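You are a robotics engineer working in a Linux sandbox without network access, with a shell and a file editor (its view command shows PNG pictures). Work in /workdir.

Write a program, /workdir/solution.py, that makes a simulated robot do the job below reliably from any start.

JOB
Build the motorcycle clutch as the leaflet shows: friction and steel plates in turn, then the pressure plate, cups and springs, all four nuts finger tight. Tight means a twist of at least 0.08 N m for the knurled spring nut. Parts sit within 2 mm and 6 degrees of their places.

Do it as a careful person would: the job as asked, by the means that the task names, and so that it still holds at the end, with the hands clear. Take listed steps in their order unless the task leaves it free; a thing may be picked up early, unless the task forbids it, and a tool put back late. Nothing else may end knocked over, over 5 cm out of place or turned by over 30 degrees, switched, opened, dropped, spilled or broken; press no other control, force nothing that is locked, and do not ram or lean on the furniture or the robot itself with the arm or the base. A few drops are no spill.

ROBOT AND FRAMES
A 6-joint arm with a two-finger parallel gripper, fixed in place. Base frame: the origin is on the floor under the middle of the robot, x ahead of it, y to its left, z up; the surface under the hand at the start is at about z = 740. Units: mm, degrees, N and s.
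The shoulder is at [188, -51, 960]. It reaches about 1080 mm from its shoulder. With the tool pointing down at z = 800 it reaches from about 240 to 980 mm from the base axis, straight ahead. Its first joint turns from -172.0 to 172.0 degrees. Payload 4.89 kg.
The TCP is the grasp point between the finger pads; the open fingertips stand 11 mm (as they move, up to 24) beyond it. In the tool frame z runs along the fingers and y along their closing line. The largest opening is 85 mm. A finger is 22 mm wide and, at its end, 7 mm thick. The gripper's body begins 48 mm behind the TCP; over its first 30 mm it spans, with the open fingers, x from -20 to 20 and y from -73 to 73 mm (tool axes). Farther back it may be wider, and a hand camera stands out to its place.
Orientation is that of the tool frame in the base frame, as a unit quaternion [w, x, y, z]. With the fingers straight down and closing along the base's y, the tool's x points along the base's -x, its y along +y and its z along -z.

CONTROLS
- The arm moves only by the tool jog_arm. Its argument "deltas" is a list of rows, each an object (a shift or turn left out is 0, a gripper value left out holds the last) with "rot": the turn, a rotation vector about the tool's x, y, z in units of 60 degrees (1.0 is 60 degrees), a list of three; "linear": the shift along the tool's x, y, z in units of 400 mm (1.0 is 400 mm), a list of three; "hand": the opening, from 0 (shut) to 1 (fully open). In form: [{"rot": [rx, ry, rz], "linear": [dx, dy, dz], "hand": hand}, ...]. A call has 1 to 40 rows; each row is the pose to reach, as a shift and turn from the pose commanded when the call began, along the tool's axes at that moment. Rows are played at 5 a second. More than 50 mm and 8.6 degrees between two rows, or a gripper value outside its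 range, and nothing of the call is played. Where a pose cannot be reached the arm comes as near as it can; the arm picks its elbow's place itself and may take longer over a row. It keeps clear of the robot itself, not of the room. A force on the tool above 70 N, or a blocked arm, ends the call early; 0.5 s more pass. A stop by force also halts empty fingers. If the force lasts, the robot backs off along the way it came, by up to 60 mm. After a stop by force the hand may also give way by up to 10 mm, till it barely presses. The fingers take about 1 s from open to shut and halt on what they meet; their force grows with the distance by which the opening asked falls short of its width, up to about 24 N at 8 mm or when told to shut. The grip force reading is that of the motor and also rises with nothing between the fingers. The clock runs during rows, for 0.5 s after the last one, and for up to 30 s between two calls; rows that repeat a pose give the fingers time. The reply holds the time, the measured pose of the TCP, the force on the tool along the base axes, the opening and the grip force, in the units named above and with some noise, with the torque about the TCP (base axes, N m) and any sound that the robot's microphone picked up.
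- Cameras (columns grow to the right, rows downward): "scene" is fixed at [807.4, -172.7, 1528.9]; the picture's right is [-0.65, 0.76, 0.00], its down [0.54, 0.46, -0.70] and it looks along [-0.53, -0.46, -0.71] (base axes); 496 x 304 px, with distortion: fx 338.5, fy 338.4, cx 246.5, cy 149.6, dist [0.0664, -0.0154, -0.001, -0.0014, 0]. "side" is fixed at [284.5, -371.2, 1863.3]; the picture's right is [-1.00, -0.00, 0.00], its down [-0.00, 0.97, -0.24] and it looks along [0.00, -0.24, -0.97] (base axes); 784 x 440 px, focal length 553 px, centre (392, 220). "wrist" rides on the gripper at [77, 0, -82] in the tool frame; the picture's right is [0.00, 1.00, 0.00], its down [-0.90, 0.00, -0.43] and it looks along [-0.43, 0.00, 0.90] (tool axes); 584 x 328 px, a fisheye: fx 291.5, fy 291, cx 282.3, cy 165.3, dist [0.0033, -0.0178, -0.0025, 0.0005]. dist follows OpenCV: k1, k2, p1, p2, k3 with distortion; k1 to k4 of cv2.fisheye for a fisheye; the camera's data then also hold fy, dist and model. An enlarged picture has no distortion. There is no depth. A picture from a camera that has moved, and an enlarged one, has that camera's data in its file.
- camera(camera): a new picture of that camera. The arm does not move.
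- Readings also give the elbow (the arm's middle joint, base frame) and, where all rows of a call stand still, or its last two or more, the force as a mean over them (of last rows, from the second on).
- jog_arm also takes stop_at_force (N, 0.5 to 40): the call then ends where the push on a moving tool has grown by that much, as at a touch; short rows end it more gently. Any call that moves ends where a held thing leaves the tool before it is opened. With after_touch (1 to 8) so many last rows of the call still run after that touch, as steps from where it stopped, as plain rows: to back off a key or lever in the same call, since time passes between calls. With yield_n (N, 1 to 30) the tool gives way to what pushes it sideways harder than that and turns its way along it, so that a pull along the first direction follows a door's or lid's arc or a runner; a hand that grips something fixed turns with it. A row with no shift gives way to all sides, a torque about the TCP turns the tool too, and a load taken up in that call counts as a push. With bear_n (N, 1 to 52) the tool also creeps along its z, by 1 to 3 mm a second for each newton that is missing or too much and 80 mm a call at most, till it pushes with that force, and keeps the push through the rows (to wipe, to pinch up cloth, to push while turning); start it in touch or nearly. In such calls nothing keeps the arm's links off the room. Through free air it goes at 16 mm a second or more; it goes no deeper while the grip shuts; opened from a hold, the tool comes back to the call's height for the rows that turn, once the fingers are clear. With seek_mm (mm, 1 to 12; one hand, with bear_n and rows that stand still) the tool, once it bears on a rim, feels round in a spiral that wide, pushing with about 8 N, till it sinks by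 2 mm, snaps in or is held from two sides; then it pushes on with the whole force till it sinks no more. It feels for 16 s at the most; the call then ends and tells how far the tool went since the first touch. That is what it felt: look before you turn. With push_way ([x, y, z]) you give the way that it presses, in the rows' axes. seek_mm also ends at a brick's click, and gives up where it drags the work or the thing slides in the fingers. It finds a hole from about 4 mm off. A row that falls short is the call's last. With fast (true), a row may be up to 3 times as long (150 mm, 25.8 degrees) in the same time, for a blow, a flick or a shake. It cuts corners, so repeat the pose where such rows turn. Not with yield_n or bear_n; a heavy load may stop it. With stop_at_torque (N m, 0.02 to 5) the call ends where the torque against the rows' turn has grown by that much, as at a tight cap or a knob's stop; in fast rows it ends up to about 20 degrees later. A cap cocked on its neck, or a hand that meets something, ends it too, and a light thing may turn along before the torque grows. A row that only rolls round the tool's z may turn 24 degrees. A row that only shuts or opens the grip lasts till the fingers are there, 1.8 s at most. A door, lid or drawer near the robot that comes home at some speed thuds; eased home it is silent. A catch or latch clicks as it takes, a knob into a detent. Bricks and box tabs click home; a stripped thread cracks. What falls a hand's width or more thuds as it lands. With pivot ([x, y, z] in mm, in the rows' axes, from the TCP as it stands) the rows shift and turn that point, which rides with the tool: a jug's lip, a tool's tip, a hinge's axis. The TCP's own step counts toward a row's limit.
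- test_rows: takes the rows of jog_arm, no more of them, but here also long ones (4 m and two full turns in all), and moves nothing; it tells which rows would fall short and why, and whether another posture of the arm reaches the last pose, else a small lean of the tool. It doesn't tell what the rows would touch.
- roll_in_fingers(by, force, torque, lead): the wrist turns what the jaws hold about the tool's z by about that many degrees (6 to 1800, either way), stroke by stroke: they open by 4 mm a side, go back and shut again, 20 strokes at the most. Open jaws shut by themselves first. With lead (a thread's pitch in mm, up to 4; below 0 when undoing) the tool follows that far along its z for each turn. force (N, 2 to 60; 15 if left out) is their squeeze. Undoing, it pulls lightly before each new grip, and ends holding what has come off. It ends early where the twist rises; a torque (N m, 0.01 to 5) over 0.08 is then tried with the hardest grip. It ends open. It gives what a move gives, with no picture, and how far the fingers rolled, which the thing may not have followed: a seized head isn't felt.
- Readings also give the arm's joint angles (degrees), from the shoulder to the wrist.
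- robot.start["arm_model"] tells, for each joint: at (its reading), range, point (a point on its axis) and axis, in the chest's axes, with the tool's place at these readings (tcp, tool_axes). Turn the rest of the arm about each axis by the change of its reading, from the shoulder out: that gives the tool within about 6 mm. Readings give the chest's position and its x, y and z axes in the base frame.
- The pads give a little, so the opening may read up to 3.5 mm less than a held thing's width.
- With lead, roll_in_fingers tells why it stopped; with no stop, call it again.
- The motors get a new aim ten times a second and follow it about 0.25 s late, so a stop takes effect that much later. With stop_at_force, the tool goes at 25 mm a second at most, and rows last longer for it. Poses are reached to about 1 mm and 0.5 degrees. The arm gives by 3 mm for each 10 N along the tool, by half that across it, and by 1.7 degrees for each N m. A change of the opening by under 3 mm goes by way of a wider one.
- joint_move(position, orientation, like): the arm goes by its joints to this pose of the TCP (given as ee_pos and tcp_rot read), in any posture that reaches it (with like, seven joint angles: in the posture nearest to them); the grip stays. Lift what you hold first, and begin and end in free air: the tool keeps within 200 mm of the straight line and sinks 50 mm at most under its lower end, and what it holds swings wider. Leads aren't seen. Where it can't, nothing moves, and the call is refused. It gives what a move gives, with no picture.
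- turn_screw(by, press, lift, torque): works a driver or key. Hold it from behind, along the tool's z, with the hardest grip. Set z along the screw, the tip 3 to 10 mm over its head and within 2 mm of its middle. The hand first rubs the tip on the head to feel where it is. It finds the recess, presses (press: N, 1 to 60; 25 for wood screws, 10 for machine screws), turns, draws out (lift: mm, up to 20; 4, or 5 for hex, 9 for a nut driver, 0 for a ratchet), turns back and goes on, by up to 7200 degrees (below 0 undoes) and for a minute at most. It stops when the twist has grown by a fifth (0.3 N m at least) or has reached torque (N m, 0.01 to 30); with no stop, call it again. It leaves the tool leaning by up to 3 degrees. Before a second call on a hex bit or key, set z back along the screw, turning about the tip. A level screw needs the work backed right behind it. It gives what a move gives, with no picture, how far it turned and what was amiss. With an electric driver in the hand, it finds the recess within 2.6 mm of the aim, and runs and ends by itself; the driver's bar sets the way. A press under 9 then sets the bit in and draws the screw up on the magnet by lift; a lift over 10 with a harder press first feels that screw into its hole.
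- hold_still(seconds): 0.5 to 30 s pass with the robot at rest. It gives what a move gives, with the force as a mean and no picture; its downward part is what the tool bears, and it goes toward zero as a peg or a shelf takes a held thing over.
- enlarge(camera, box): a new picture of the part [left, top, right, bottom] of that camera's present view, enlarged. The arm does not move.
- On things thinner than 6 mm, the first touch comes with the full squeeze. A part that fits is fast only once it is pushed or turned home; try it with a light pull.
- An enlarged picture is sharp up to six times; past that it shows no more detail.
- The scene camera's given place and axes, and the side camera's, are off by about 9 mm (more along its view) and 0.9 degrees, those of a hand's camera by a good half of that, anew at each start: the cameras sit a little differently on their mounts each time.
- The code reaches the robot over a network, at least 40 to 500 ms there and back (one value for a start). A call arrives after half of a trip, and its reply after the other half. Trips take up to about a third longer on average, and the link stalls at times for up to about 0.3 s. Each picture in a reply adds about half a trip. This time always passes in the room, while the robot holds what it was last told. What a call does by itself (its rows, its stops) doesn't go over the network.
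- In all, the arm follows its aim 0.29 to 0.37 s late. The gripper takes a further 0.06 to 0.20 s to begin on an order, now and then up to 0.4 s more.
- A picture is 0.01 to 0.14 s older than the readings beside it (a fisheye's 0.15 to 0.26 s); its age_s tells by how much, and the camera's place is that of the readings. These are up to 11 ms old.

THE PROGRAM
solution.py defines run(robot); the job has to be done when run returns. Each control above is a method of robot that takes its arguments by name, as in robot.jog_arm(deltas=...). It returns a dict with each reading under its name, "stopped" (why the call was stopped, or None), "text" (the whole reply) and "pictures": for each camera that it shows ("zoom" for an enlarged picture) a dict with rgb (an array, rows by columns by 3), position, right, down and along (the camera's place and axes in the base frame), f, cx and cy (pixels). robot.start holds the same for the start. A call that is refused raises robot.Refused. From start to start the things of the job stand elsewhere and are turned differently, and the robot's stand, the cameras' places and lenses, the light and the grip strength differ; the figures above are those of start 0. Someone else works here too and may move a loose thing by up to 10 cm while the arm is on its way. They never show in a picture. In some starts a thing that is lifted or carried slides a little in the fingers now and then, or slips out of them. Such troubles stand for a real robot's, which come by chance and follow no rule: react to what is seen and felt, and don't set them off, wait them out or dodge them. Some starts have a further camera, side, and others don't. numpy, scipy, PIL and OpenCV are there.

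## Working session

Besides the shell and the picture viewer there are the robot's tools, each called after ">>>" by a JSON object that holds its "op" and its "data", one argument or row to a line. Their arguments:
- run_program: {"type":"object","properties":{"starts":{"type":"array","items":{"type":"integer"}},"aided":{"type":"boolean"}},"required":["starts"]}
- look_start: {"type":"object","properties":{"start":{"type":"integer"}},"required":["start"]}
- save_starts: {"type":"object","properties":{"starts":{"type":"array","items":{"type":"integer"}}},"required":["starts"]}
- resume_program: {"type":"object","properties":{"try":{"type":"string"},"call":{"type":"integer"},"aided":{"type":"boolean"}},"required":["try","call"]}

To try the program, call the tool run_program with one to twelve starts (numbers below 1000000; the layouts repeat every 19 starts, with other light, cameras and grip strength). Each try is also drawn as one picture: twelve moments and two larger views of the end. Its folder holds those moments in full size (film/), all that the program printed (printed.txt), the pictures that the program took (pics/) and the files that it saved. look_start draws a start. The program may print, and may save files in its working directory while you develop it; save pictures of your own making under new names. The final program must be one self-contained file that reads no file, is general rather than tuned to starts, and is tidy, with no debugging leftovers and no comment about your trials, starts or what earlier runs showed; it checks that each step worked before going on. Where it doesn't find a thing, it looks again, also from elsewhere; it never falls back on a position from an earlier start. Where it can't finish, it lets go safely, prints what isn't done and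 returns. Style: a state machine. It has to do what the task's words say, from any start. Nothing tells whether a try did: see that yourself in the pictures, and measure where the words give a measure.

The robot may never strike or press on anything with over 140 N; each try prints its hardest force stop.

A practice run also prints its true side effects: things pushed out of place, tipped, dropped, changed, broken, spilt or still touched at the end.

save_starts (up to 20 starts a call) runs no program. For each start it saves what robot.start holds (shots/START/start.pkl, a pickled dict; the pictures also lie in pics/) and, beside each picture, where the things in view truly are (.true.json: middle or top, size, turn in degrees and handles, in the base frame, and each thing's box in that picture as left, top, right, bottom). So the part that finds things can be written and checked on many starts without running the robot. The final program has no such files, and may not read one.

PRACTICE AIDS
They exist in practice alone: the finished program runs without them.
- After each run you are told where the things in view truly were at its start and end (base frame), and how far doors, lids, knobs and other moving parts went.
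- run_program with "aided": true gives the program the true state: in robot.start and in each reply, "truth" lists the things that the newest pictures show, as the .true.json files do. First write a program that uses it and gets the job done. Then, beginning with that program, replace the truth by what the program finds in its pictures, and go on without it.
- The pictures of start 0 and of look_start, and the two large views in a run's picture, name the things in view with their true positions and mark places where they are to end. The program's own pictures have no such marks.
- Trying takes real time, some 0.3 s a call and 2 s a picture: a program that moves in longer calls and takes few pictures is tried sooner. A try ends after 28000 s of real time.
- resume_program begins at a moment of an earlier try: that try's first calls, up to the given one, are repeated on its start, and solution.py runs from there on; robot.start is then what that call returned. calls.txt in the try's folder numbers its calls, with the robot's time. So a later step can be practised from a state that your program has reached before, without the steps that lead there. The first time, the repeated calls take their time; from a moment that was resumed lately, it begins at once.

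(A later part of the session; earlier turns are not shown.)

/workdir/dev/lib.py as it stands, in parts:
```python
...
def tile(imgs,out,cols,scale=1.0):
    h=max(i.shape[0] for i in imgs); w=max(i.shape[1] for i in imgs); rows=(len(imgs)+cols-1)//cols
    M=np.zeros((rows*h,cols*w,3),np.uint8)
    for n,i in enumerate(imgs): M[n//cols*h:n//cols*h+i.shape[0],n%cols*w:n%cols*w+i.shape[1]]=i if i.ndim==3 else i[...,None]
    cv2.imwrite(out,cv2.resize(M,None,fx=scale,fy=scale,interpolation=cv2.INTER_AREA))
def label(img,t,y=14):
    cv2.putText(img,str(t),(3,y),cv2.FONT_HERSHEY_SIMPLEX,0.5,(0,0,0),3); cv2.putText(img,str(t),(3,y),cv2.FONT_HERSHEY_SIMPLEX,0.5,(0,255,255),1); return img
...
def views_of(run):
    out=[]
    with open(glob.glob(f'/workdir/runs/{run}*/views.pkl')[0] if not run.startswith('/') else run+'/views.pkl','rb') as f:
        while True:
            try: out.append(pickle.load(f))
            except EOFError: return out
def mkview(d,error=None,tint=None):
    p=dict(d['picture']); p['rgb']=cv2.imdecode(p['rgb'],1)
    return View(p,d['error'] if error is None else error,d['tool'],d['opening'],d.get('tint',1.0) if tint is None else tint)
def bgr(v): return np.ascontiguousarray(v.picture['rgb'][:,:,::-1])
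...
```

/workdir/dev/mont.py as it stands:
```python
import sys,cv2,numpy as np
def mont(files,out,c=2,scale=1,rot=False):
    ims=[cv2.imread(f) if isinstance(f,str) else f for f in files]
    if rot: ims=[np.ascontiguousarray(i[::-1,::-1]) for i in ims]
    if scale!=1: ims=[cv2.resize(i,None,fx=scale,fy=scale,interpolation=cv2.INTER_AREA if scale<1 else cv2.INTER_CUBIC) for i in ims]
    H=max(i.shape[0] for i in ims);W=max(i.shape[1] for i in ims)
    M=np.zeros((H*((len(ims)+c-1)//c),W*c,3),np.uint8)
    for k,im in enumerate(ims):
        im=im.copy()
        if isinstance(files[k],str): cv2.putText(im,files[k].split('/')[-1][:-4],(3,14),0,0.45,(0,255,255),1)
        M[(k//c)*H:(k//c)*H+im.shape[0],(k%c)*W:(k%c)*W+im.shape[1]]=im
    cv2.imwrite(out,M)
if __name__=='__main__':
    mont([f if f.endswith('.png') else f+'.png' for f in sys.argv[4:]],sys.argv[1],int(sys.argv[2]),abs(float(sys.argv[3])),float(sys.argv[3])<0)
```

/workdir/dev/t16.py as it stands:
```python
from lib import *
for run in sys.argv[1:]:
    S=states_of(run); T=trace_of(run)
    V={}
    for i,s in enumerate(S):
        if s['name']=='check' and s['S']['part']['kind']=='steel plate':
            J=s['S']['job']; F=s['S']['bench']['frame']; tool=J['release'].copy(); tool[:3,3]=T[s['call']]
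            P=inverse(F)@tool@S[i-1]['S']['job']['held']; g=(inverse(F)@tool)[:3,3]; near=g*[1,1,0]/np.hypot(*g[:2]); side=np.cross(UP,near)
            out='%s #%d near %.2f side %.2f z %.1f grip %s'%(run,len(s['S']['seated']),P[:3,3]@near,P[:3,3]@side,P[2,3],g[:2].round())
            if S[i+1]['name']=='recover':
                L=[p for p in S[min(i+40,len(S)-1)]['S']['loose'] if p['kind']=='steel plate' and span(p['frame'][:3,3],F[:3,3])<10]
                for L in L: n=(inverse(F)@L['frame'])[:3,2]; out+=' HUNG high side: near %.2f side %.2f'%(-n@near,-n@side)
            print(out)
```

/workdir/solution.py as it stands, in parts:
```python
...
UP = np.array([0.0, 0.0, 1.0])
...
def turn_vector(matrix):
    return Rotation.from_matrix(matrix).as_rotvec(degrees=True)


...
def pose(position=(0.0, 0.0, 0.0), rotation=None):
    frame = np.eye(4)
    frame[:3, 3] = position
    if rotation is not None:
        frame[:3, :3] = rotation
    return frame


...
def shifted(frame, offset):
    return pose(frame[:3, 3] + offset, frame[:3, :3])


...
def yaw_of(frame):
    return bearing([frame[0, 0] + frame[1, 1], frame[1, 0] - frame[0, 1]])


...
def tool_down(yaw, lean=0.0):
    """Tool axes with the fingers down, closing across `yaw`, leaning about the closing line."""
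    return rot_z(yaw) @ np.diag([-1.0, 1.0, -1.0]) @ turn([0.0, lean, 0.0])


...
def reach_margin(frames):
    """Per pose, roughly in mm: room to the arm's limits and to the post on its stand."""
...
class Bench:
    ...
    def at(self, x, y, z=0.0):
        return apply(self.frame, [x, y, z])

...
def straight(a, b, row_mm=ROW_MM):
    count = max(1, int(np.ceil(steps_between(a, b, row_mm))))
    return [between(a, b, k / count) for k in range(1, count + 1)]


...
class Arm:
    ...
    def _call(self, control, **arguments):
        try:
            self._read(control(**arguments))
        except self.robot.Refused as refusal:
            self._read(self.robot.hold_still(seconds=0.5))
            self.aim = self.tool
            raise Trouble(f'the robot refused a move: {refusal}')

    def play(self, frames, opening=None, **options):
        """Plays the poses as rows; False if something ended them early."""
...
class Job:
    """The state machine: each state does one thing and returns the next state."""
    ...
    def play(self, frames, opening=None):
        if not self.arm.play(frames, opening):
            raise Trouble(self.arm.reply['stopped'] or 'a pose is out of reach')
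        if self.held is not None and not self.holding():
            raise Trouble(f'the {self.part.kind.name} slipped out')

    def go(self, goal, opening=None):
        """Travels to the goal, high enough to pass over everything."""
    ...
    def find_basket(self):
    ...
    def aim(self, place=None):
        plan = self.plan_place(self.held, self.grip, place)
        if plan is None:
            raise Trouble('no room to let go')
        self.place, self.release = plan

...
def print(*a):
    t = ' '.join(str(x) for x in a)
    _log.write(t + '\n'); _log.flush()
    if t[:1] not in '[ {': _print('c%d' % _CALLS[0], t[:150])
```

```bash
cd /workdir; ls runs/014_start16; head -120 runs/014_start16/log.txt | cut -c1-170
```

```text
calls.txt
film
film.png
lens.ok
log.txt
pics
printed.txt
solution.py
states.pkl
trace.txt
views.pkl
[c0 t0] find_basket 
find_basket: the basket is not in sight
[c3 t4] recover 
[c3 t4] find_basket 
    fit find_basket v1 d [-0.55  1.46 -0.97] [0.5 0.1 0.2] a0.88
[c6 t6] calibrate 
[c16 t25] survey 
[c28 t43] choose cup[-21, 93] fri[190, -6] spr[-76, 93] spr[-36, -117] spr[54, -84] nut[-28, 151] spr[93, -74] ste[-190, -9] nut[47, 152] fri[358, -5] fri[187, 163] fri[3
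[c28 t43] inspect #0 friction plate (190.0 -5.8 11.8 y-49.0 t0.4)
[c30 t63] pick lean 0 sq 1 open 31.7 low 0
    fit pick v14 d [-0.12 -0.14 -0.59] [ 0.3 -0.4 -0. ] a0.93
[c36 t77] carry 
    fit see_held v15 d [-0.3  -0.2   0.06] [-0.2  0.2 -0.4] a0.86
[c40 t83] insert 
    fit see_held v16 d [ 0.05 -0.03  0.03] [0. 0. 0.] a0.90
[c43 t88] check 
   sits friction plate (0.5 -0.3 -0.2 y0.1 t0.3) a0.79 c1.00
[c46 t91] inspect #1 steel plate (-191.3 160.8 12.7 y-86.9 t0.2)
[c48 t94] pick lean 0 sq 1 open 28.4 low 0
    fit pick v19 d [-0.03  0.36  0.4 ] [-0.8 -0.2  0.1] a0.73
[c53 t105] carry 
    fit see_held v20 d [-0.25  0.09  0.07] [-0.3 -0.8  0.1] a0.95
[c57 t111] insert 
    fit see_held v21 d [ 0.01  0.01 -0.  ] [ 0.1 -0.   0. ] a0.98
[c64 t121] check 
   sits steel plate (0.0 0.1 0.2 y0.1 t1.4) a0.59 c1.00
[c67 t124] inspect #2 friction plate (187.4 163.1 12.8 y-89.9 t0.2)
[c69 t127] pick lean 0 sq 1 open 31.7 low 0
    fit pick v24 d [-0.06 -0.16 -0.5 ] [ 0.3 -0.2 -0. ] a0.91
[c74 t138] carry 
    fit see_held v25 d [ 0.88 -0.27 -0.18] [-0.   0.2  0.6] a0.86
[c78 t145] insert 
    fit see_held v26 d [-0.01  0.02  0.65] [-0.7 -0.4 -0.3] a0.88
    fit see_held v27 d [-0.04 -0.01  0.11] [ 0.   0.1 -0. ] a0.89
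[c83 t151] check 
   sits friction plate (-0.8 0.2 -0.0 y-0.1 t0.3) a0.82 c1.00
[c86 t154] inspect #3 pressure plate (-259.5 -85.7 9.3 y-17.6 t7.0)
[c88 t158] pick lean 8 sq 1 open 30.7 low 0
    fit pick v30 d [-0.17 -0.02 -0.21] [0.1 0.5 0.1] a0.92
[c93 t168] carry 
    fit see_held v31 d [ 0.4  -0.09  0.1 ] [ 0.1 -0.2  0.2] a0.92
[c97 t176] set_aside 
    fit see_held v32 d [0.04 0.   0.04] [-0.   0.3 -0. ] a0.88
[c101 t183] inspect #3 steel plate (-189.4 -8.6 12.9 y-46.9 t0.4)
[c104 t188] pick lean 0 sq 1 open 28.4 low 0
    fit pick v34 d [0.05 0.42 0.4 ] [-1.  -0.1  0.1] a0.66
[c111 t201] carry 
    fit see_held v35 d [-0.4   0.11  0.12] [-0.1 -0.9  0.1] a0.97
[c115 t207] insert 
    fit see_held v36 d [-0.03 -0.02 -0.15] [ 0.1 -0.   0. ] a0.97
[c118 t211] check 
   sits steel plate (0.1 0.5 0.4 y0.6 t0.2) a0.64 c1.00
[c121 t215] inspect #4 friction plate (358.5 -4.6 12.0 y-47.9 t0.3)
[c123 t218] pick lean 0 sq 1 open 31.7 low 0
    fit pick v39 d [-0.01 -0.31 -0.69] [ 0.2 -0.2  0. ] a0.80
[c128 t230] carry 
    fit see_held v40 d [ 0.28 -0.13  0.37] [-0.8  0.2  0.3] a0.87
[c132 t237] insert 
    fit see_held v41 d [ 0.03 -0.06  0.04] [0. 0. 0.] a0.88
[c139 t246] check 
   sits friction plate (-0.4 -0.2 0.0 y0.3 t0.3) a0.83 c1.00
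[c142 t250] inspect #5 steel plate (-345.9 161.7 12.7 y-87.8 t0.4)
[c144 t254] pick lean 0 sq 1 open 24.4 low 0
    fit pick v44 d [-0.   -0.15  0.4 ] [ 0.1  0.2 -0. ] a0.88
[c149 t265] carry 
    fit see_held v45 d [0.43 0.42 1.76] [-3.1  0.3  0.4] a0.81
[c153 t272] insert 
    fit see_held v46 d [-0.03 -0.17  0.23] [ 0.  -0.1 -0.1] a0.89
[c157 t278] check 
   sits steel plate (0.3 0.9 0.4 y0.1 t0.1) a0.94 c1.00
[c160 t281] inspect #6 friction plate (377.7 165.4 12.5 y-87.2 t0.3)
[c162 t285] pick lean 0 sq 1 open 31.7 low 0
    fit pick v49 d [-0.64  0.22 -0.43] [-0.  -0.1  0.1] a0.87
[c167 t296] carry 
    fit see_held v50 d [-0.17  0.09  0.92] [ 0.8 -0.2  0. ] a0.83
[c171 t303] insert 
    fit see_held v51 d [-0.04  0.06  0.16] [-0.1  0.   0. ] a0.91
[c176 t310] check 
   sits friction plate (0.2 -0.3 0.3 y-0.4 t0.1) a0.85 c1.00
[c179 t313] inspect #7 pressure plate (189.7 -5.7 12.3 y131.0 t0.3)
[c181 t316] pick lean 0 sq 1 open 30.7 low 0
    fit pick v54 d [ 0.1  -0.09 -0.54] [-0.2  0.  -0. ] a0.87
[c186 t328] carry 
    fit see_held v55 d [-0.02  0.03 -0.01] [-0.   0.2  0.1] a0.92
[c190 t334] insert 
    fit see_held v56 d [ 0.04 -0.05 -0.05] [-0.   0.1  0. ] a0.87
   short 0.7 [0.39 0.68 0.74] [ 0.8  0.1 -1. ]
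[c195 t342] check 
   sits pressure plate (0.5 0.9 0.0 y0.2 t0.4) a0.97 c1.00
[c198 t345] inspect #8 cup (-21.5 92.6 -0.0 y-89.6 t0.1)
[c200 t348] pick lean 0 sq 1 open 38.0 low 0
    fit pick v59 d [ 0.12 -0.22 -0.19] [ 0.1 -0.1  0. ] a0.81
[c205 t361] carry 
    fit see_held v60 d [-0.18  0.01  0.28] [ 0.   0.1 -0. ] a0.82
[c209 t366] insert 
    fit see_held v61 d [-0.11 -0.05  0.13] [ 0.  -0.1  0. ] a0.85
   short 11.9 [-0.13  0.02 11.9 ] [ 0.8 -0.1 -0.2]
insert: the cup does not go down to its place
[c216 t379] recover 
[c216 t379] carry 
    fit see_held v62 d [0.18 0.08 0.22] [-0.1  1.2  0. ] a0.76
    fit see_held v62 d [0.22 0.04 0.27] [0.  1.4 0. ] a0.81
    fit see_held v62 d [0.4  0.08 0.11] [-0.1  1.7 -0.1] a0.81
[c220 t383] insert 
    fit see_held v63 d [0.09 0.   0.01] [ 0.   0.2 -0. ] a0.81
   short 11.5 [-0.37  0.65 11.55] [0. 1. 1.]
insert: the cup does not go down to its place
[c228 t398] recover 
[c228 t398] carry 
    fit see_held v64 d [ 0.33 -0.01  0.18] [-0.1  1.7  0. ] a0.78
    fit see_held v64 d [0.51 0.1  0.03] [-0.4  2.   0. ] a0.75
    fit see_held v64 d [ 0.69  0.25 -0.14] [-0.7  2.2  0. ] a0.76
[c232 t402] insert 
    fit see_held v65 d [ 0.13  0.04 -0.08] [-0.2  0.2  0. ] a0.81
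   short -1.2 [-0.11  0.99 -1.22] [-0.1 -0.2 -0.9]
[c242 t420] check 
   sits cup (-0.5 0.6 0.5 y-0.0 t0.2) a0.84 c1.00
[c245 t424] inspect #9 cup (-69.9 166.7 0.0 y-89.6 t0.0)
[c247 t427] pick lean 0 sq 1 open 38.0 low 0
    fit pick v68 d [ 0.17 -0.2   0.01] [ 0.1 -0.2  0. ] a0.83
```

```bash
cd /workdir/dev; python3 t16.py 011_start13 011_start16 011_start5 012_start13 014_start0 014_start13 014_start16 014_start5 014_start6 2>&1 | head -40; cat t8.py
```

```text
011_start13 #1 near 0.15 side 0.19 z 67.1 grip [ -0. -54.]
011_start13 #3 near 0.92 side -0.07 z 67.2 grip [  0. -55.]
011_start13 #5 near 0.01 side -0.22 z 70.1 grip [  0. -55.]
011_start16 #1 near 0.24 side 0.16 z 66.9 grip [  0. -54.]
014_start0 #1 near 0.17 side -0.21 z 66.6 grip [ -0. -55.]
014_start0 #3 near -0.45 side -0.10 z 67.0 grip [  0. -55.]
014_start0 #5 near -0.10 side 0.03 z 67.8 grip [  0. -55.]
014_start13 #1 near -0.14 side -0.51 z 67.1 grip [ -1. -54.] HUNG high side: near 0.11 side -0.14
014_start16 #1 near -0.39 side -0.00 z 67.4 grip [ -0. -54.]
014_start16 #3 near -0.23 side 0.03 z 66.5 grip [  1. -54.]
014_start16 #5 near 0.02 side -0.02 z 69.1 grip [ 0. 55.]
014_start5 #1 near 0.50 side -0.74 z 67.4 grip [ 0. 55.] HUNG high side: near -0.17 side 0.07
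014_start6 #1 near 0.22 side 0.13 z 66.7 grip [  0. -54.]
014_start6 #3 near 0.14 side 0.37 z 67.0 grip [  1. -54.]
014_start6 #5 near -0.23 side -0.12 z 67.0 grip [ -0. -54.]
from lib import *
import time
KN={'friction plate':FRICTION,'steel clutch plate':STEEL,'pressure plate':PRESSURE,'spring cup':CUP,'clutch spring':SPRING}
def tpose(x): return pose(np.array(x['centre'])-[0,0,KN[x['name']].height/2],rot_z(x['yaw']))
if __name__=='__main__':
  ims=[]
  for s in (19,21,25,26):
    D=views_of(f'010_start{s}')
    for d in D[6:]:
        v=mkview(d); im=bgr(v).copy(); out=[]
        for x in truth(s%19):
            k=KN[x['name']]; P=tpose(x)
            if not v.sees(apply(P,k.shell[::20])).all(): continue
            t=time.time(); f,sh=fit_pose([v],k,P,[1,1,3,3,3,2] if k.radius>20 else [1,1,0.5,0.5,0.5,1]); c,_=k.colour(v,f)
            sup=sweep(v,k,f,np.zeros((1,3)))[0]
            draw(v,moved(f,facing_edges(v,k,f)),im)
            if s in(21,25) and d['n'] in (9,10,12,13): print(s,d['n'],k.name[:6],(f[:3,3]-P[:3,3]).round(1),'yaw %.1f tilt %.1f/%d sh %.2f sup %.2f'%(wrap(yaw_of(f)-x['yaw']),tilt_of(f),x['tilt'],sh,sup),c.round(0),'%.2fs'%(time.time()-t))
        if s in (21,25) and d['n'] in (9,10,12,13): ims.append(im)
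  tile(ims[:6],'/workdir/v/a.png',3)
```

```bash
cd /workdir; grep -n "insert" runs/014_start13/trace.txt | sed -n 1,22p | cut -c1-150; echo; grep -n "insert" runs/014_start5/trace.txt | sed -n 1,18p | cut -c1-150; sed -n 55,66p runs/014_start13/calls.txt | cut -c1-260
```

```text
40:40 insert jog_arm time_s=89.6 ee_pos=[640.0, -421.2, 827.3] contact_force=[-0.1, 0.7, 0.5] ft_torque=[-0.02, -0.01, -0.01] grip_width=19.4
41:41 insert jog_arm time_s=90.9 ee_pos=[640.5, -420.6, 828.0] contact_force=[0.5, -0.2, -0.3] ft_torque=[0.01, -0.03, 0.0] grip_width=19.4
42:42 insert enlarge 
43:43 insert jog_arm time_s=93.3 ee_pos=[640.5, -420.7, 827.9] contact_force=[-0.3, 0.1, -0.3] ft_torque=[-0.03, -0.01, -0.03] grip_width=27.9
58:58 insert jog_arm time_s=119.0 ee_pos=[635.1, -418.3, 827.0] contact_force=[-0.4, 0.3, -1.4] ft_torque=[-0.05, -0.02, -0.02] grip_width=16.3
59:59 insert jog_arm time_s=120.4 ee_pos=[635.3, -417.2, 827.6] contact_force=[-0.6, 0.6, -0.5] ft_torque=[-0.04, -0.06, 0.04] grip_width=16.3
60:60 insert enlarge 
61:61 insert jog_arm time_s=123.0 ee_pos=[635.2, -417.5, 827.2] contact_force=[0.2, -1.0, 0.2] ft_torque=[0.01, 0.0, -0.01] grip_width=24.0

37:37 insert jog_arm time_s=82.0 ee_pos=[354.3, -679.8, 828.2] contact_force=[0.6, -0.1, -0.1] ft_torque=[0.04, 0.03, 0.02] grip_width=19.7
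38:38 insert jog_arm time_s=83.3 ee_pos=[354.3, -679.8, 828.3] contact_force=[0.3, 0.5, 0.3] ft_torque=[0.04, 0.01, 0.0] grip_width=19.7
39:39 insert jog_arm time_s=84.6 ee_pos=[354.4, -679.8, 827.0] contact_force=[-0.1, 0.3, -0.5] ft_torque=[0.0, 0.03, 0.01] grip_width=19.7
40:40 insert enlarge 
41:41 insert jog_arm time_s=86.9 ee_pos=[354.4, -679.9, 827.1] contact_force=[-0.8, -0.6, -0.2] ft_torque=[0.02, 0.0, -0.01] grip_width=27.6
56:56 insert jog_arm time_s=114.8 ee_pos=[354.2, -684.8, 825.9] contact_force=[0.3, -0.1, -1.6] ft_torque=[0.09, 0.0, -0.01] grip_width=16.5
57:57 insert jog_arm time_s=116.2 ee_pos=[353.3, -685.0, 827.4] contact_force=[-0.1, -0.6, -0.6] ft_torque=[0.06, -0.03, -0.02] grip_width=16.5
58:58 insert jog_arm time_s=117.5 ee_pos=[354.2, -684.6, 827.3] contact_force=[1.0, 0.2, -1.3] ft_torque=[0.05, 0.02, 0.04] grip_width=16.5
59:59 insert jog_arm time_s=118.8 ee_pos=[354.5, -686.0, 827.1] contact_force=[-0.5, 0.6, -0.9] ft_torque=[0.06, 0.0, -0.01] grip_width=16.5
60:60 insert jog_arm time_s=120.0 ee_pos=[355.0, -684.7, 827.8] contact_force=[0.6, -0.6, -1.4] ft_torque=[0.01, 0.0, -0.01] grip_width=16.5
61:61 insert enlarge 
62:62 insert jog_arm time_s=122.4 ee_pos=[355.0, -684.7, 827.9] contact_force=[0.5, -0.9, 0.1] ft_torque=[0.01, -0.01, -0.01] grip_width=24.6
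55 113.5 s jog_arm
56 116.5 s jog_arm
57 116.8 s enlarge
58 119.0 s jog_arm
59 120.4 s jog_arm
60 120.8 s enlarge
61 123.0 s jog_arm
62 124.3 s jog_arm
63 126.1 s jog_arm
64 126.4 s enlarge
65 128.4 s jog_arm
66 128.7 s enlarge
```

```bash
cd /workdir; cat > dev/e5.py <<'EOF'
np.set_printoptions(precision=2, suppress=True, linewidth=220)
def run(robot):
    J = Job(robot); arm = J.arm
    while J.bench is None:
        try: J.find_basket()
        except Trouble: J.troubles += 1
    B = J.bench
    goal = pose(B.at(0, -55, 100), tool_down(yaw_of(B.frame)))
    if reach_margin(goal)[0] < 0: goal = pose(B.at(0, -55, 100), tool_down(yaw_of(B.frame) + 180))
    J.go(goal, 20)
    out = open('exp.txt', 'w')
    def rec(tag):
        e = arm.tool[:3, 3] - arm.aim[:3, 3]
        out.write('%s t%.1f aim %s err %s rot %s\n' % (tag, arm.reply['time_s'], arm.aim[:3, 3] - goal[:3, 3], e, turn_vector(arm.tool[:3, :3] @ arm.aim[:3, :3].T))); out.flush()
    rec('arrive')
    for k in range(4): arm.play([goal]); rec('zero')
    for k in range(3): arm._call(robot.hold_still, seconds=2.0); rec('hold')
    for k in range(6): arm.play(straight(goal, shifted(goal, 8 * UP), 4) + straight(shifted(goal, 8 * UP), goal, 2) + [goal]); rec('from above')
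    for k in range(12): arm.play([shifted(goal, [0.25 * (k + 1), 0, 0])] * 2); rec('step x')
    for k in range(12): arm.play([shifted(goal, [3 - 0.25 * (k + 1), 0, 0])] * 2); rec('step -x')
    for k in range(6):
        rows = [shifted(goal, 2.5 * 0.8 ** n * np.array([np.cos(n * 2.1 + k), np.sin(n * 2.1 + k), np.cos(n * 2.8)])) for n in range(12)]
        arm.play(rows + [goal] * 2); rec('spiral')
    for k in range(6):
        arm.play([shifted(goal, [3, 3, 0])] * 2 + straight(shifted(goal, [3, 3, 0]), goal, 0.4) + [goal]); rec('slow diag')
    for k in range(6):
        arm.play([shifted(goal, [3, 3, 0])] * 2 + [goal] * 2); rec('fast diag')
    for k in range(4):
        arm.play([shifted(goal, [-3, 3, 0])] * 2 + [goal] * 12); rec('long rest')
    print(arm.reply['text'])
EOF
cat src/[0-9]*.py dev/e5.py > solution.py
```

```text
(no output)
```

>>> {"op": "run_program", "data": {
  "starts": [5,13],
  "aided": true
}}

```text
start 5: the program ran to its end; ended at 138 s after 63 calls; force stops 0; side effects: none; picture: runs/015_start5/film.png
truly, at the start (base frame, mm): friction plate middle [545.0, -577.0, 755.0], turned 180.0 degrees; steel clutch plate middle [165.0, -577.0, 754.0], turned -177.0 degrees; friction plate middle [545.0, -747.0, 755.0], turned 176.0 degrees; steel clutch plate middle [165.0, -748.0, 754.0], turned 179.0 degrees; friction plate middle [741.0, -571.0, 755.0], turned -176.0 degrees; steel clutch plate middle [4.0, -573.0, 754.0], turned -179.0 degrees; friction plate middle [715.0, -747.0, 755.0], turned 177.0 degrees; pressure plate middle [93.0, -722.0, 766.0], turned -90.0 degrees; spring cup middle [386.0, -630.0, 750.0], turned -120.0 degrees; clutch spring middle [428.0, -622.0, 755.0], turned -4.0 degrees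; spring cup middle [383.0, -565.0, 750.0], turned -41.0 degrees; clutch spring middle [298.0, -593.0, 755.0], turned 179.0 degrees; spring cup middle [377.0, -842.0, 750.0], turned 147.0 degrees; clutch spring middle [106.0, -477.0, 755.0], turned -50.0 degrees; spring cup middle [440.0, -480.0, 750.0], turned 91.0 degrees; clutch spring middle [285.0, -522.0, 755.0], turned 110.0 degrees
truly, at the end (base frame, mm): friction plate middle [545.0, -577.0, 755.0], turned 180.0 degrees; steel clutch plate middle [165.0, -577.0, 754.0], turned -177.0 degrees; friction plate middle [545.0, -747.0, 755.0], turned 176.0 degrees; steel clutch plate middle [165.0, -748.0, 754.0], turned 179.0 degrees; friction plate middle [741.0, -571.0, 755.0], turned -176.0 degrees; steel clutch plate middle [4.0, -573.0, 754.0], turned -179.0 degrees; friction plate middle [715.0, -747.0, 755.0], turned 177.0 degrees; pressure plate middle [93.0, -722.0, 766.0], turned -90.0 degrees; spring cup middle [386.0, -630.0, 750.0], turned -120.0 degrees; clutch spring middle [428.0, -622.0, 755.0], turned -4.0 degrees; spring cup middle [383.0, -565.0, 750.0], turned -41.0 degrees; clutch spring middle [298.0, -593.0, 755.0], turned 179.0 degrees; spring cup middle [377.0, -842.0, 750.0], turned 147.0 degrees; clutch spring middle [106.0, -477.0, 755.0], turned -50.0 degrees; spring cup middle [440.0, -480.0, 750.0], turned 91.0 degrees; clutch spring middle [285.0, -522.0, 755.0], turned 110.0 degrees
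time_s: 137.5
ee_pos: [360.8, -795.2, 837.1]
tcp_rot: [-0.002, 0.007, 1.0, 0.001]
contact_force: [-0.2, 0.4, -0.7]
mean force: [-0.04, -0.01, 0.02]
ft_torque: [0.01, 0.05, 0.01]
grip_width: 20.2
grip_force: 0.0
joint angles: [-78.3, 58.5, 0.0, 46.7, 105.0, 90.2, -77.5]
elbow: [138.9, -352.8, 1181.6]
joints allow a turn about the tool's z of: [250.0, -90.0]
chest position: [-0.1, -0.0, 960.1]
chest axes: [[1.0, 0.0, 0.0], [0.0, 1.0, 0.0], [0.0, 0.0, 1.0]]

start 13: the program ran to its end; ended at 141 s after 63 calls; force stops 0; side effects: none; picture: runs/015_start13/film.png
truly, at the start (base frame, mm): friction plate middle [617.0, -128.0, 755.0], turned -135.0 degrees; steel clutch plate middle [348.0, -397.0, 754.0], turned -132.0 degrees; friction plate middle [737.0, -249.0, 755.0], turned -139.0 degrees; steel clutch plate middle [468.0, -517.0, 754.0], turned -137.0 degrees; friction plate middle [741.0, 19.0, 753.0], turned -136.0 degrees; steel clutch plate middle [234.0, -510.0, 754.0], turned -136.0 degrees; friction plate middle [857.0, -128.0, 755.0], turned -138.0 degrees; pressure plate middle [349.0, -638.0, 764.0], turned -161.0 degrees; spring cup middle [510.0, -343.0, 750.0], turned 120.0 degrees; clutch spring middle [443.0, -216.0, 755.0], turned -137.0 degrees; spring cup middle [458.0, -316.0, 750.0], turned -128.0 degrees; clutch spring middle [516.0, -262.0, 755.0], turned 174.0 degrees; spring cup middle [522.0, -183.0, 750.0], turned 43.0 degrees; clutch spring middle [356.0, -262.0, 755.0], turned -56.0 degrees; spring cup middle [665.0, -464.0, 750.0], turned -71.0 degrees; clutch spring middle [470.0, -156.0, 755.0], turned -10.0 degrees
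truly, at the end (base frame, mm): friction plate middle [617.0, -128.0, 755.0], turned -135.0 degrees; steel clutch plate middle [348.0, -397.0, 754.0], turned -132.0 degrees; friction plate middle [737.0, -249.0, 755.0], turned -139.0 degrees; steel clutch plate middle [468.0, -517.0, 754.0], turned -137.0 degrees; friction plate middle [741.0, 19.0, 753.0], turned -136.0 degrees; steel clutch plate middle [234.0, -510.0, 754.0], turned -136.0 degrees; friction plate middle [857.0, -128.0, 755.0], turned -138.0 degrees; pressure plate middle [349.0, -638.0, 764.0], turned -161.0 degrees; spring cup middle [510.0, -343.0, 750.0], turned 120.0 degrees; clutch spring middle [443.0, -216.0, 755.0], turned -137.0 degrees; spring cup middle [458.0, -316.0, 750.0], turned -128.0 degrees; clutch spring middle [516.0, -262.0, 755.0], turned 174.0 degrees; spring cup middle [522.0, -183.0, 750.0], turned 43.0 degrees; clutch spring middle [356.0, -262.0, 755.0], turned -56.0 degrees; spring cup middle [665.0, -464.0, 750.0], turned -71.0 degrees; clutch spring middle [470.0, -156.0, 755.0], turned -10.0 degrees
time_s: 140.8
ee_pos: [634.3, -413.7, 851.8]
tcp_rot: [0.002, -0.387, 0.922, 0.0]
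contact_force: [0.6, -0.2, 0.3]
mean force: [0.1, 0.02, 0.2]
ft_torque: [0.0, -0.03, 0.02]
grip_width: 19.6
grip_force: 0.2
joint angles: [-46.8, 37.6, 0.0, 83.7, 121.4, 89.8, -92.2]
elbow: [242.4, -183.5, 1296.8]
joints allow a turn about the tool's z of: [260.0, -80.0]
chest position: [0.2, 0.2, 960.0]
chest axes: [[1.0, 0.0, 0.0], [0.0, 1.0, 0.0], [0.0, 0.0, 1.0]]
```

```bash
cd /workdir; paste <(cut -c1-100 runs/015_start5/exp.txt | sed 's/rot.*//' | tr -s ' ') <(sed 's/.*err/err/' runs/015_start13/exp.txt| tr -s ' ') | column -t -s $'\t'
```

```text
bash: column: command not found
```

```bash
cd /workdir; paste <(cut -c1-100 runs/015_start5/exp.txt | sed 's/rot.*//' | tr -s ' ') <(sed 's/.*err/err/' runs/015_start13/exp.txt| tr -s ' ') 
```

```text
arrive t9.1 aim [0. 0. 0.] err [0.09 0.35 0.57] 	err [-0.77 0.1 0.01] rot [-0.02 -0.26 -0.17]
zero t10.2 aim [0. 0. 0.] err [0.09 0.45 0.57] 	err [-0.77 0.1 0.11] rot [ 0.09 -0.21 -0.17]
zero t11.3 aim [0. 0. 0.] err [0.09 0.45 0.57] 	err [-0.77 0.1 0.11] rot [ 0.09 -0.21 -0.17]
zero t12.4 aim [0. 0. 0.] err [0.09 0.45 0.57] 	err [-0.77 0.1 0.11] rot [ 0.09 -0.21 -0.17]
zero t13.6 aim [0. 0. 0.] err [0.09 0.45 0.57] 	err [-0.77 -0. 0.11] rot [ 0.09 -0.21 -0.17]
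hold t16.4 aim [0. 0. 0.] err [0.09 0.45 0.57] 	err [-0.77 0.1 0.11] rot [ 0.09 -0.21 -0.17]
hold t19.3 aim [0. 0. 0.] err [0.09 0.45 0.57] 	err [-0.77 -0. 0.11] rot [ 0.09 -0.21 -0.17]
hold t22.1 aim [0. 0. 0.] err [0.09 0.45 0.57] 	err [-0.77 0.1 0.11] rot [ 0.09 -0.21 -0.17]
from above t24.4 aim [0. 0. 0.] err [ 0.19 -0.15 0.77] 	err [-0.77 0.1 0.41] rot [ 0.09 -0.21 -0.17]
from above t26.8 aim [0. 0. 0.] err [ 0.09 -0.35 -0.03] 	err [-1.17 -0.9 -0.19] rot [ 0.09 -0.21 -0.17]
from above t29.1 aim [0. 0. 0.] err [-0.11 0.65 1.57] 	err [-0.77 -0.1 -0.79] rot [ 0.09 -0.21 -0.17]
from above t31.4 aim [0. 0. 0.] err [ 0.39 -0.95 0.27] 	err [-0.07 -0.5 0.71] rot [ 0.09 -0.21 -0.17]
from above t33.8 aim [0. 0. 0.] err [ 0.19 -0.45 0.17] 	err [-0.07 -0.4 0.31] rot [ 0.09 -0.21 -0.17]
from above t36.0 aim [0. 0. 0.] err [-0.31 -0.05 0.37] 	err [-0.27 -0.3 0.01] rot [ 0.09 -0.21 -0.17]
step x t37.4 aim [0.25 0. 0. ] err [-0.76 0.85 0.47] 	err [-0.52 -0.4 0.21] rot [ 0.09 -0.21 -0.17]
step x t38.6 aim [0.5 0. 0. ] err [-0.71 -0.25 0.37] 	err [-0.77 -0.4 0.21] rot [ 0.09 -0.21 -0.17]
step x t40.0 aim [0.75 0. 0. ] err [-0.96 -0.25 0.47] 	err [-1.02 -0.4 0.21] rot [ 0.09 -0.21 -0.17]
step x t41.3 aim [1. 0. 0.] err [-0.31 0.25 0.37] 	err [-0.17 -0.7 0.31] rot [ 0.09 -0.21 -0.17]
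step x t42.6 aim [1.25 0. 0. ] err [-0.56 0.25 0.47] 	err [-0.52 -0.8 0.31] rot [-0.02 -0.26 -0.17]
step x t44.0 aim [1.5 0. 0. ] err [-0.71 0.25 0.47] 	err [-0.77 -0.7 0.21] rot [-0.02 -0.26 -0.17]
step x t45.3 aim [1.75 0. 0. ] err [-0.96 0.25 0.47] 	err [-0.02 -1.1 0.31] rot [ 0.09 -0.21 -0.17]
step x t46.6 aim [2. 0. 0.] err [-0.01 -0.75 0.17] 	err [-0.37 -1.1 0.31] rot [-0.02 -0.26 -0.17]
step x t48.0 aim [2.25 0. 0. ] err [-0.26 -0.75 0.27] 	err [-0.32 -0.1 0.21] rot [-0.02 -0.26 -0.17]
step x t49.3 aim [2.5 0. 0. ] err [-0.51 -0.75 0.27] 	err [-0.57 -0.1 0.21] rot [ 0.09 -0.21 -0.17]
step x t50.6 aim [2.75 0. 0. ] err [ 0.14 -0.45 0.27] 	err [ 0.28 -0.3 0.21] rot [ 0.09 -0.21 -0.17]
step x t51.9 aim [3. 0. 0.] err [-0.11 -0.45 0.27] 	err [ 0.03 -0.3 0.21] rot [ 0.09 -0.21 -0.17]
step -x t53.2 aim [2.75 0. 0. ] err [-1.26 0.25 0.57] 	err [ 0.28 -0.3 0.21] rot [ 0.09 -0.21 -0.17]
step -x t54.6 aim [2.5 0. 0. ] err [-1.01 0.25 0.47] 	err [ 0.53 -0.3 0.21] rot [ 0.09 -0.21 -0.17]
step -x t56.0 aim [2.25 0. 0. ] err [-0.76 0.25 0.47] 	err [-0.32 -0. -0.09] rot [-0.02 -0.26 -0.17]
step -x t57.3 aim [2. 0. 0.] err [-0.51 0.25 0.47] 	err [ 0.03 -0. -0.09] rot [ 0.09 -0.21 -0.17]
step -x t58.7 aim [1.75 0. 0. ] err [-0.26 0.25 0.47] 	err [-0.62 -0.5 0.01] rot [-0.02 -0.26 -0.17]
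step -x t60.0 aim [1.5 0. 0. ] err [-0.01 0.25 0.47] 	err [-0.27 -0.5 -0.09] rot [ 0.09 -0.21 -0.17]
step -x t61.3 aim [1.25 0. 0. ] err [0.24 0.25 0.47] 	err [-0.02 -0.4 0.01] rot [ 0.09 -0.21 -0.17]
step -x t62.5 aim [1. 0. 0.] err [0.49 0.25 0.47] 	err [ 0.23 -0.5 0.01] rot [ 0.09 -0.21 -0.17]
step -x t63.9 aim [0.75 0. 0. ] err [-0.16 -0.15 0.37] 	err [-0.62 -0.2 0.01] rot [-0.02 -0.26 -0.17]
step -x t65.2 aim [0.5 0. 0. ] err [ 0.09 -0.15 0.27] 	err [-0.37 -0.2 -0.09] rot [ 0.09 -0.21 -0.17]
step -x t66.5 aim [0.25 0. 0. ] err [ 0.34 -0.15 0.27] 	err [-0.12 -0.2 0.01] rot [ 0.09 -0.21 -0.17]
step -x t67.8 aim [0. 0. 0.] err [-0.21 -0.15 0.47] 	err [-0.67 -0.8 0.01] rot [-0.02 -0.26 -0.17]
spiral t71.5 aim [0. 0. 0.] err [-0.41 -0.25 0.57] 	err [-0.17 -0.4 0.61] rot [-0.02 -0.26 -0.17]
spiral t75.2 aim [0. 0. 0.] err [ 0.59 -0.15 0.77] 	err [-0.27 -0.5 0.11] rot [ 0.09 -0.21 -0.17]
spiral t78.9 aim [0. 0. 0.] err [-0.41 0.25 0.97] 	err [-0.07 -0.6 0.11] rot [-0.02 -0.26 -0.17]
spiral t82.6 aim [0. 0. 0.] err [-0.21 -0.05 0.37] 	err [-0.27 -0.8 0.71] rot [-0.02 -0.26 -0.17]
spiral t86.3 aim [0. 0. 0.] err [0.29 0.25 0.57] 	err [-0.57 -0.8 0.01] rot [ 0.09 -0.21 -0.17]
spiral t90.0 aim [0. 0. 0.] err [-0.41 0.45 0.67] 	err [-0.17 -0. -0.19] rot [ 0.09 -0.21 -0.17]
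slow diag t93.8 aim [0. 0. 0.] err [-0.11 0.85 0.57] 	err [-0.17 -0.6 -0.09] rot [ 0.09 -0.21 -0.17]
slow diag t97.5 aim [0. 0. 0.] err [0.79 0.85 0.57] 	err [-0.37 -0. 0.11] rot [-0.02 -0.26 -0.17]
slow diag t101.2 aim [0. 0. 0.] err [-0.31 0.75 0.67] 	err [-0.37 -0.5 0.01] rot [ 0.09 -0.21 -0.17]
slow diag t105.0 aim [0. 0. 0.] err [-0.21 0.55 -0.13] 	err [-0.47 -0.8 0.01] rot [ 0.09 -0.21 -0.17]
slow diag t108.6 aim [0. 0. 0.] err [-0.11 -0.55 0.07] 	err [-0.07 -0. -0.29] rot [ 0.09 -0.21 -0.17]
slow diag t112.4 aim [0. 0. 0.] err [ 0.09 -0.65 0.37] 	err [-0.27 -1. -0.29] rot [ 0.09 -0.21 -0.17]
fast diag t114.1 aim [0. 0. 0.] err [-0.01 0.05 -0.13] 	err [-0.17 0.2 -0.19] rot [ 0.09 -0.21 -0.17]
fast diag t115.8 aim [0. 0. 0.] err [-0.31 0.35 0.57] 	err [-0.07 -0.6 -0.09] rot [ 0.09 -0.21 -0.17]
fast diag t117.5 aim [0. 0. 0.] err [-0.31 0.15 0.77] 	err [-0.27 -0.6 -0.19] rot [ 0.09 -0.21 -0.17]
fast diag t119.2 aim [0. 0. 0.] err [-0.31 -0.25 -0.13] 	err [-0.27 -0.6 -0.19] rot [-0.02 -0.26 -0.17]
fast diag t120.9 aim [0. 0. 0.] err [-0.31 -0.15 0.17] 	err [-0.27 -0.7 -0.19] rot [ 0.09 -0.21 -0.17]
fast diag t122.7 aim [0. 0. 0.] err [-0.51 0.35 -0.33] 	err [-0.47 -1. -0.19] rot [-0.02 -0.26 -0.17]
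long rest t126.4 aim [0. 0. 0.] err [-0.31 0.55 0.47] 	err [-0.37 -0.7 -0.09] rot [ 0.09 -0.21 -0.17]
long rest t130.1 aim [0. 0. 0.] err [-0.21 0.25 0.77] 	err [-0.37 -0.5 0.11] rot [ 0.09 -0.21 -0.17]
long rest t133.8 aim [0. 0. 0.] err [0.49 0.65 0.57] 	err [-0.27 -0.4 0.21] rot [ 0.09 -0.21 -0.17]
long rest t137.5 aim [0. 0. 0.] err [-0.61 0.45 0.37] 	err [-0.37 -0.4 0.41] rot [ 0.09 -0.21 -0.17]
```

```bash
cd /workdir; grep -hE "sits (spring|nut|cup|pressure)" runs/014_start16/log.txt runs/014_start6/log.txt runs/014_start0/log.txt | sort -k2,2 -s | cut -c1-80; grep -h "^{" runs/014_start16/log.txt | head -7 | cut -c1-420
```

```text
   sits cup (-0.5 0.6 0.5 y-0.0 t0.2) a0.84 c1.00
   sits cup (0.1 0.7 0.3 y0.0 t0.3) a0.80 c0.97
   sits cup (-0.1 0.1 0.5 y-0.0 t0.1) a0.82 c1.00
   sits cup (-0.6 -0.1 -0.0 y-0.0 t0.2) a0.83 c1.00
   sits cup (-0.2 -1.1 -0.7 y0.0 t0.5) a0.76 c1.00
   sits cup (-0.0 -0.0 0.1 y-0.0 t0.3) a0.75 c1.00
   sits cup (0.1 -0.4 -0.2 y0.0 t0.1) a0.68 c0.96
   sits cup (0.1 0.2 0.3 y0.0 t0.3) a0.81 c0.75
   sits cup (-0.6 -0.9 0.4 y0.0 t0.1) a0.81 c0.84
   sits cup (0.1 0.2 -0.1 y-0.0 t0.2) a0.74 c1.00
   sits cup (-1.0 -0.5 0.2 y0.0 t0.2) a0.79 c0.97
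   sits cup (-0.1 0.2 0.1 y-0.0 t0.1) a0.67 c0.96
   sits nut (0.1 0.4 -5.2 y0.0 t0.1) a0.87 c0.36
   sits nut (0.0 -0.1 -5.5 y0.0 t0.1) a0.83 c0.58
   sits nut (-0.3 -0.1 -5.3 y0.0 t0.1) a0.90 c0.64
   sits nut (0.2 0.2 -5.3 y0.0 t0.1) a0.90 c0.67
   sits nut (0.9 0.5 -1.1 y-0.0 t0.1) a0.48 c0.67
   sits nut (-0.4 -0.1 -5.2 y0.0 t0.1) a0.97 c0.67
   sits nut (0.0 0.3 -4.8 y0.0 t0.2) a0.87 c0.96
   sits nut (0.1 0.3 -5.4 y0.0 t0.1) a0.90 c0.88
   sits nut (0.1 -0.5 -3.1 y0.0 t0.1) a0.93 c0.96
   sits nut (0.7 0.0 -4.3 y-0.0 t0.1) a0.61 c1.00
   sits nut (-0.4 0.2 -5.3 y0.0 t0.1) a0.96 c1.00
   sits pressure plate (0.5 0.9 0.0 y0.2 t0.4) a0.97 c1.00
   sits pressure plate (-0.1 -0.0 0.1 y-0.2 t0.1) a0.93 c1.00
   sits pressure plate (0.4 -0.1 0.3 y0.4 t0.1) a0.93 c1.00
   sits spring (0.1 0.2 2.5 y-0.0 t0.4) a0.64 c0.42
   sits spring (-0.9 0.5 -0.9 y0.0 t0.2) a0.59 c0.55
   sits spring (-0.2 0.0 -0.9 y0.0 t0.3) a0.70 c0.75
   sits spring (-0.1 -0.0 0.7 y-0.0 t0.2) a0.68 c0.42
   sits spring (-0.2 0.1 1.1 y-0.0 t0.2) a0.72 c0.42
   sits spring (0.2 0.4 1.4 y-0.0 t0.3) a0.62 c1.00
   sits spring (0.9 0.7 -5.2 y-0.0 t0.2) a0.40 c0.00
   sits spring (-0.4 -0.6 -1.5 y0.0 t0.2) a0.68 c0.80
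   sits spring (0.3 0.2 0.6 y0.0 t0.2) a0.48 c0.60
   sits spring (-0.1 0.1 -0.3 y0.0 t0.1) a0.64 c0.88
   sits spring (0.1 0.4 -0.1 y-0.0 t0.0) a0.59 c0.62
   sits spring (-0.4 0.1 1.8 y-0.0 t0.1) a0.56 c0.57
   sits spring (-1.0 0.4 1.4 y-0.0 t0.1) a0.62 c0.68
   sits spring (-0.0 0.2 -0.3 y0.0 t0.0) a0.53 c0.57
   sits spring (-1.1 -1.0 2.5 y0.0 t0.2) a0.68 c0.66
   sits spring (0.6 0.3 0.2 y-0.0 t0.1) a0.57 c0.58
{'stopped': None, 'time_s': 832.4, 'ee_pos': [617.9, 333.1, 848.4], 'contact_force': [0.3, -0.3, 0.2], 'ft_torque': [0.01, 0.01, -0.01], 'grip_width': 28.5} ['chest axes: [[1.0, 0.0, 0.0], [0.0, 1.0, 0.0], [0.0, 0.0, 1.0]]', 'fingers rolled: 1020.0', 'strokes: 7']
{'stopped': None, 'time_s': 895.8, 'ee_pos': [618.3, 333.0, 847.3], 'contact_force': [0.6, -0.3, -0.3], 'ft_torque': [0.01, -0.01, -0.01], 'grip_width': 28.5} ['chest axes: [[1.0, 0.0, 0.0], [0.0, 1.0, 0.0], [0.0, 0.0, 1.0]]', 'fingers rolled: 900.0', 'strokes: 6']
{'stopped': 'the twist at the wrist rose to the torque asked for', 'time_s': 932.6, 'ee_pos': [618.7, 333.2, 847.5], 'contact_force': [-0.2, -0.6, -0.4], 'ft_torque': [0.0, -0.03, 0.0], 'grip_width': 28.5} ['chest axes: [[1.0, 0.0, 0.0], [0.0, 1.0, 0.0], [0.0, 0.0, 1.0]]', 'fingers rolled: 230.0', 'strokes: 4', 'stopped: the twist at the wrist rose to the torque asked for']
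{'stopped': None, 'time_s': 1027.7, 'ee_pos': [618.4, 377.0, 846.2], 'contact_force': [0.5, -0.8, 0.3], 'ft_torque': [0.01, 0.0, -0.03], 'grip_width': 28.3} ['chest axes: [[1.0, 0.0, 0.0], [0.0, 1.0, 0.0], [0.0, 0.0, 1.0]]', 'fingers rolled: 1040.0', 'strokes: 7']
{'stopped': None, 'time_s': 1092.7, 'ee_pos': [618.0, 376.7, 844.8], 'contact_force': [-0.3, 1.1, -0.1], 'ft_torque': [0.03, 0.02, 0.0], 'grip_width': 28.3} ['chest axes: [[1.0, 0.0, 0.0], [0.0, 1.0, 0.0], [0.0, 0.0, 1.0]]', 'fingers rolled: 900.0', 'strokes: 6']
{'stopped': 'the twist at the wrist rose to the torque asked for', 'time_s': 1128.9, 'ee_pos': [618.0, 376.6, 844.7], 'contact_force': [0.4, -1.4, 0.2], 'ft_torque': [0.0, 0.0, -0.03], 'grip_width': 28.3} ['chest axes: [[1.0, 0.0, 0.0], [0.0, 1.0, 0.0], [0.0, 0.0, 1.0]]', 'fingers rolled: 230.0', 'strokes: 4', 'stopped: the twist at the wrist rose to the torque asked for']
{'stopped': None, 'time_s': 1223.5, 'ee_pos': [661.9, 376.4, 847.6], 'contact_force': [0.2, 1.0, 1.3], 'ft_torque': [0.0, 0.0, 0.0], 'grip_width': 28.4} ['chest axes: [[1.0, 0.0, 0.0], [0.0, 1.0, 0.0], [0.0, 0.0, 1.0]]', 'fingers rolled: 1070.0', 'strokes: 7']
```

```bash
cd /workdir/dev; python3 - <<'EOF'
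from lib import *
ims=[]
for run in ('014_start16','014_start6','014_start0'):
    D=views_of(run)
    L=[d for d in D if d['tag']=='check' and d['state']['part']['kind'] in ('spring','nut')]
    for d in L[::3][:4]:
        v=mkview(d); im=bgr(v).copy()
        ims.append(label(cv2.resize(im,(400,400)),'%s %d %s'%(run[-7:],d['n'],d['state']['part']['kind'])))
print(im.shape)
tile(ims,'/workdir/v/a.png',4)
EOF
```

```text
(584, 584, 3)
```

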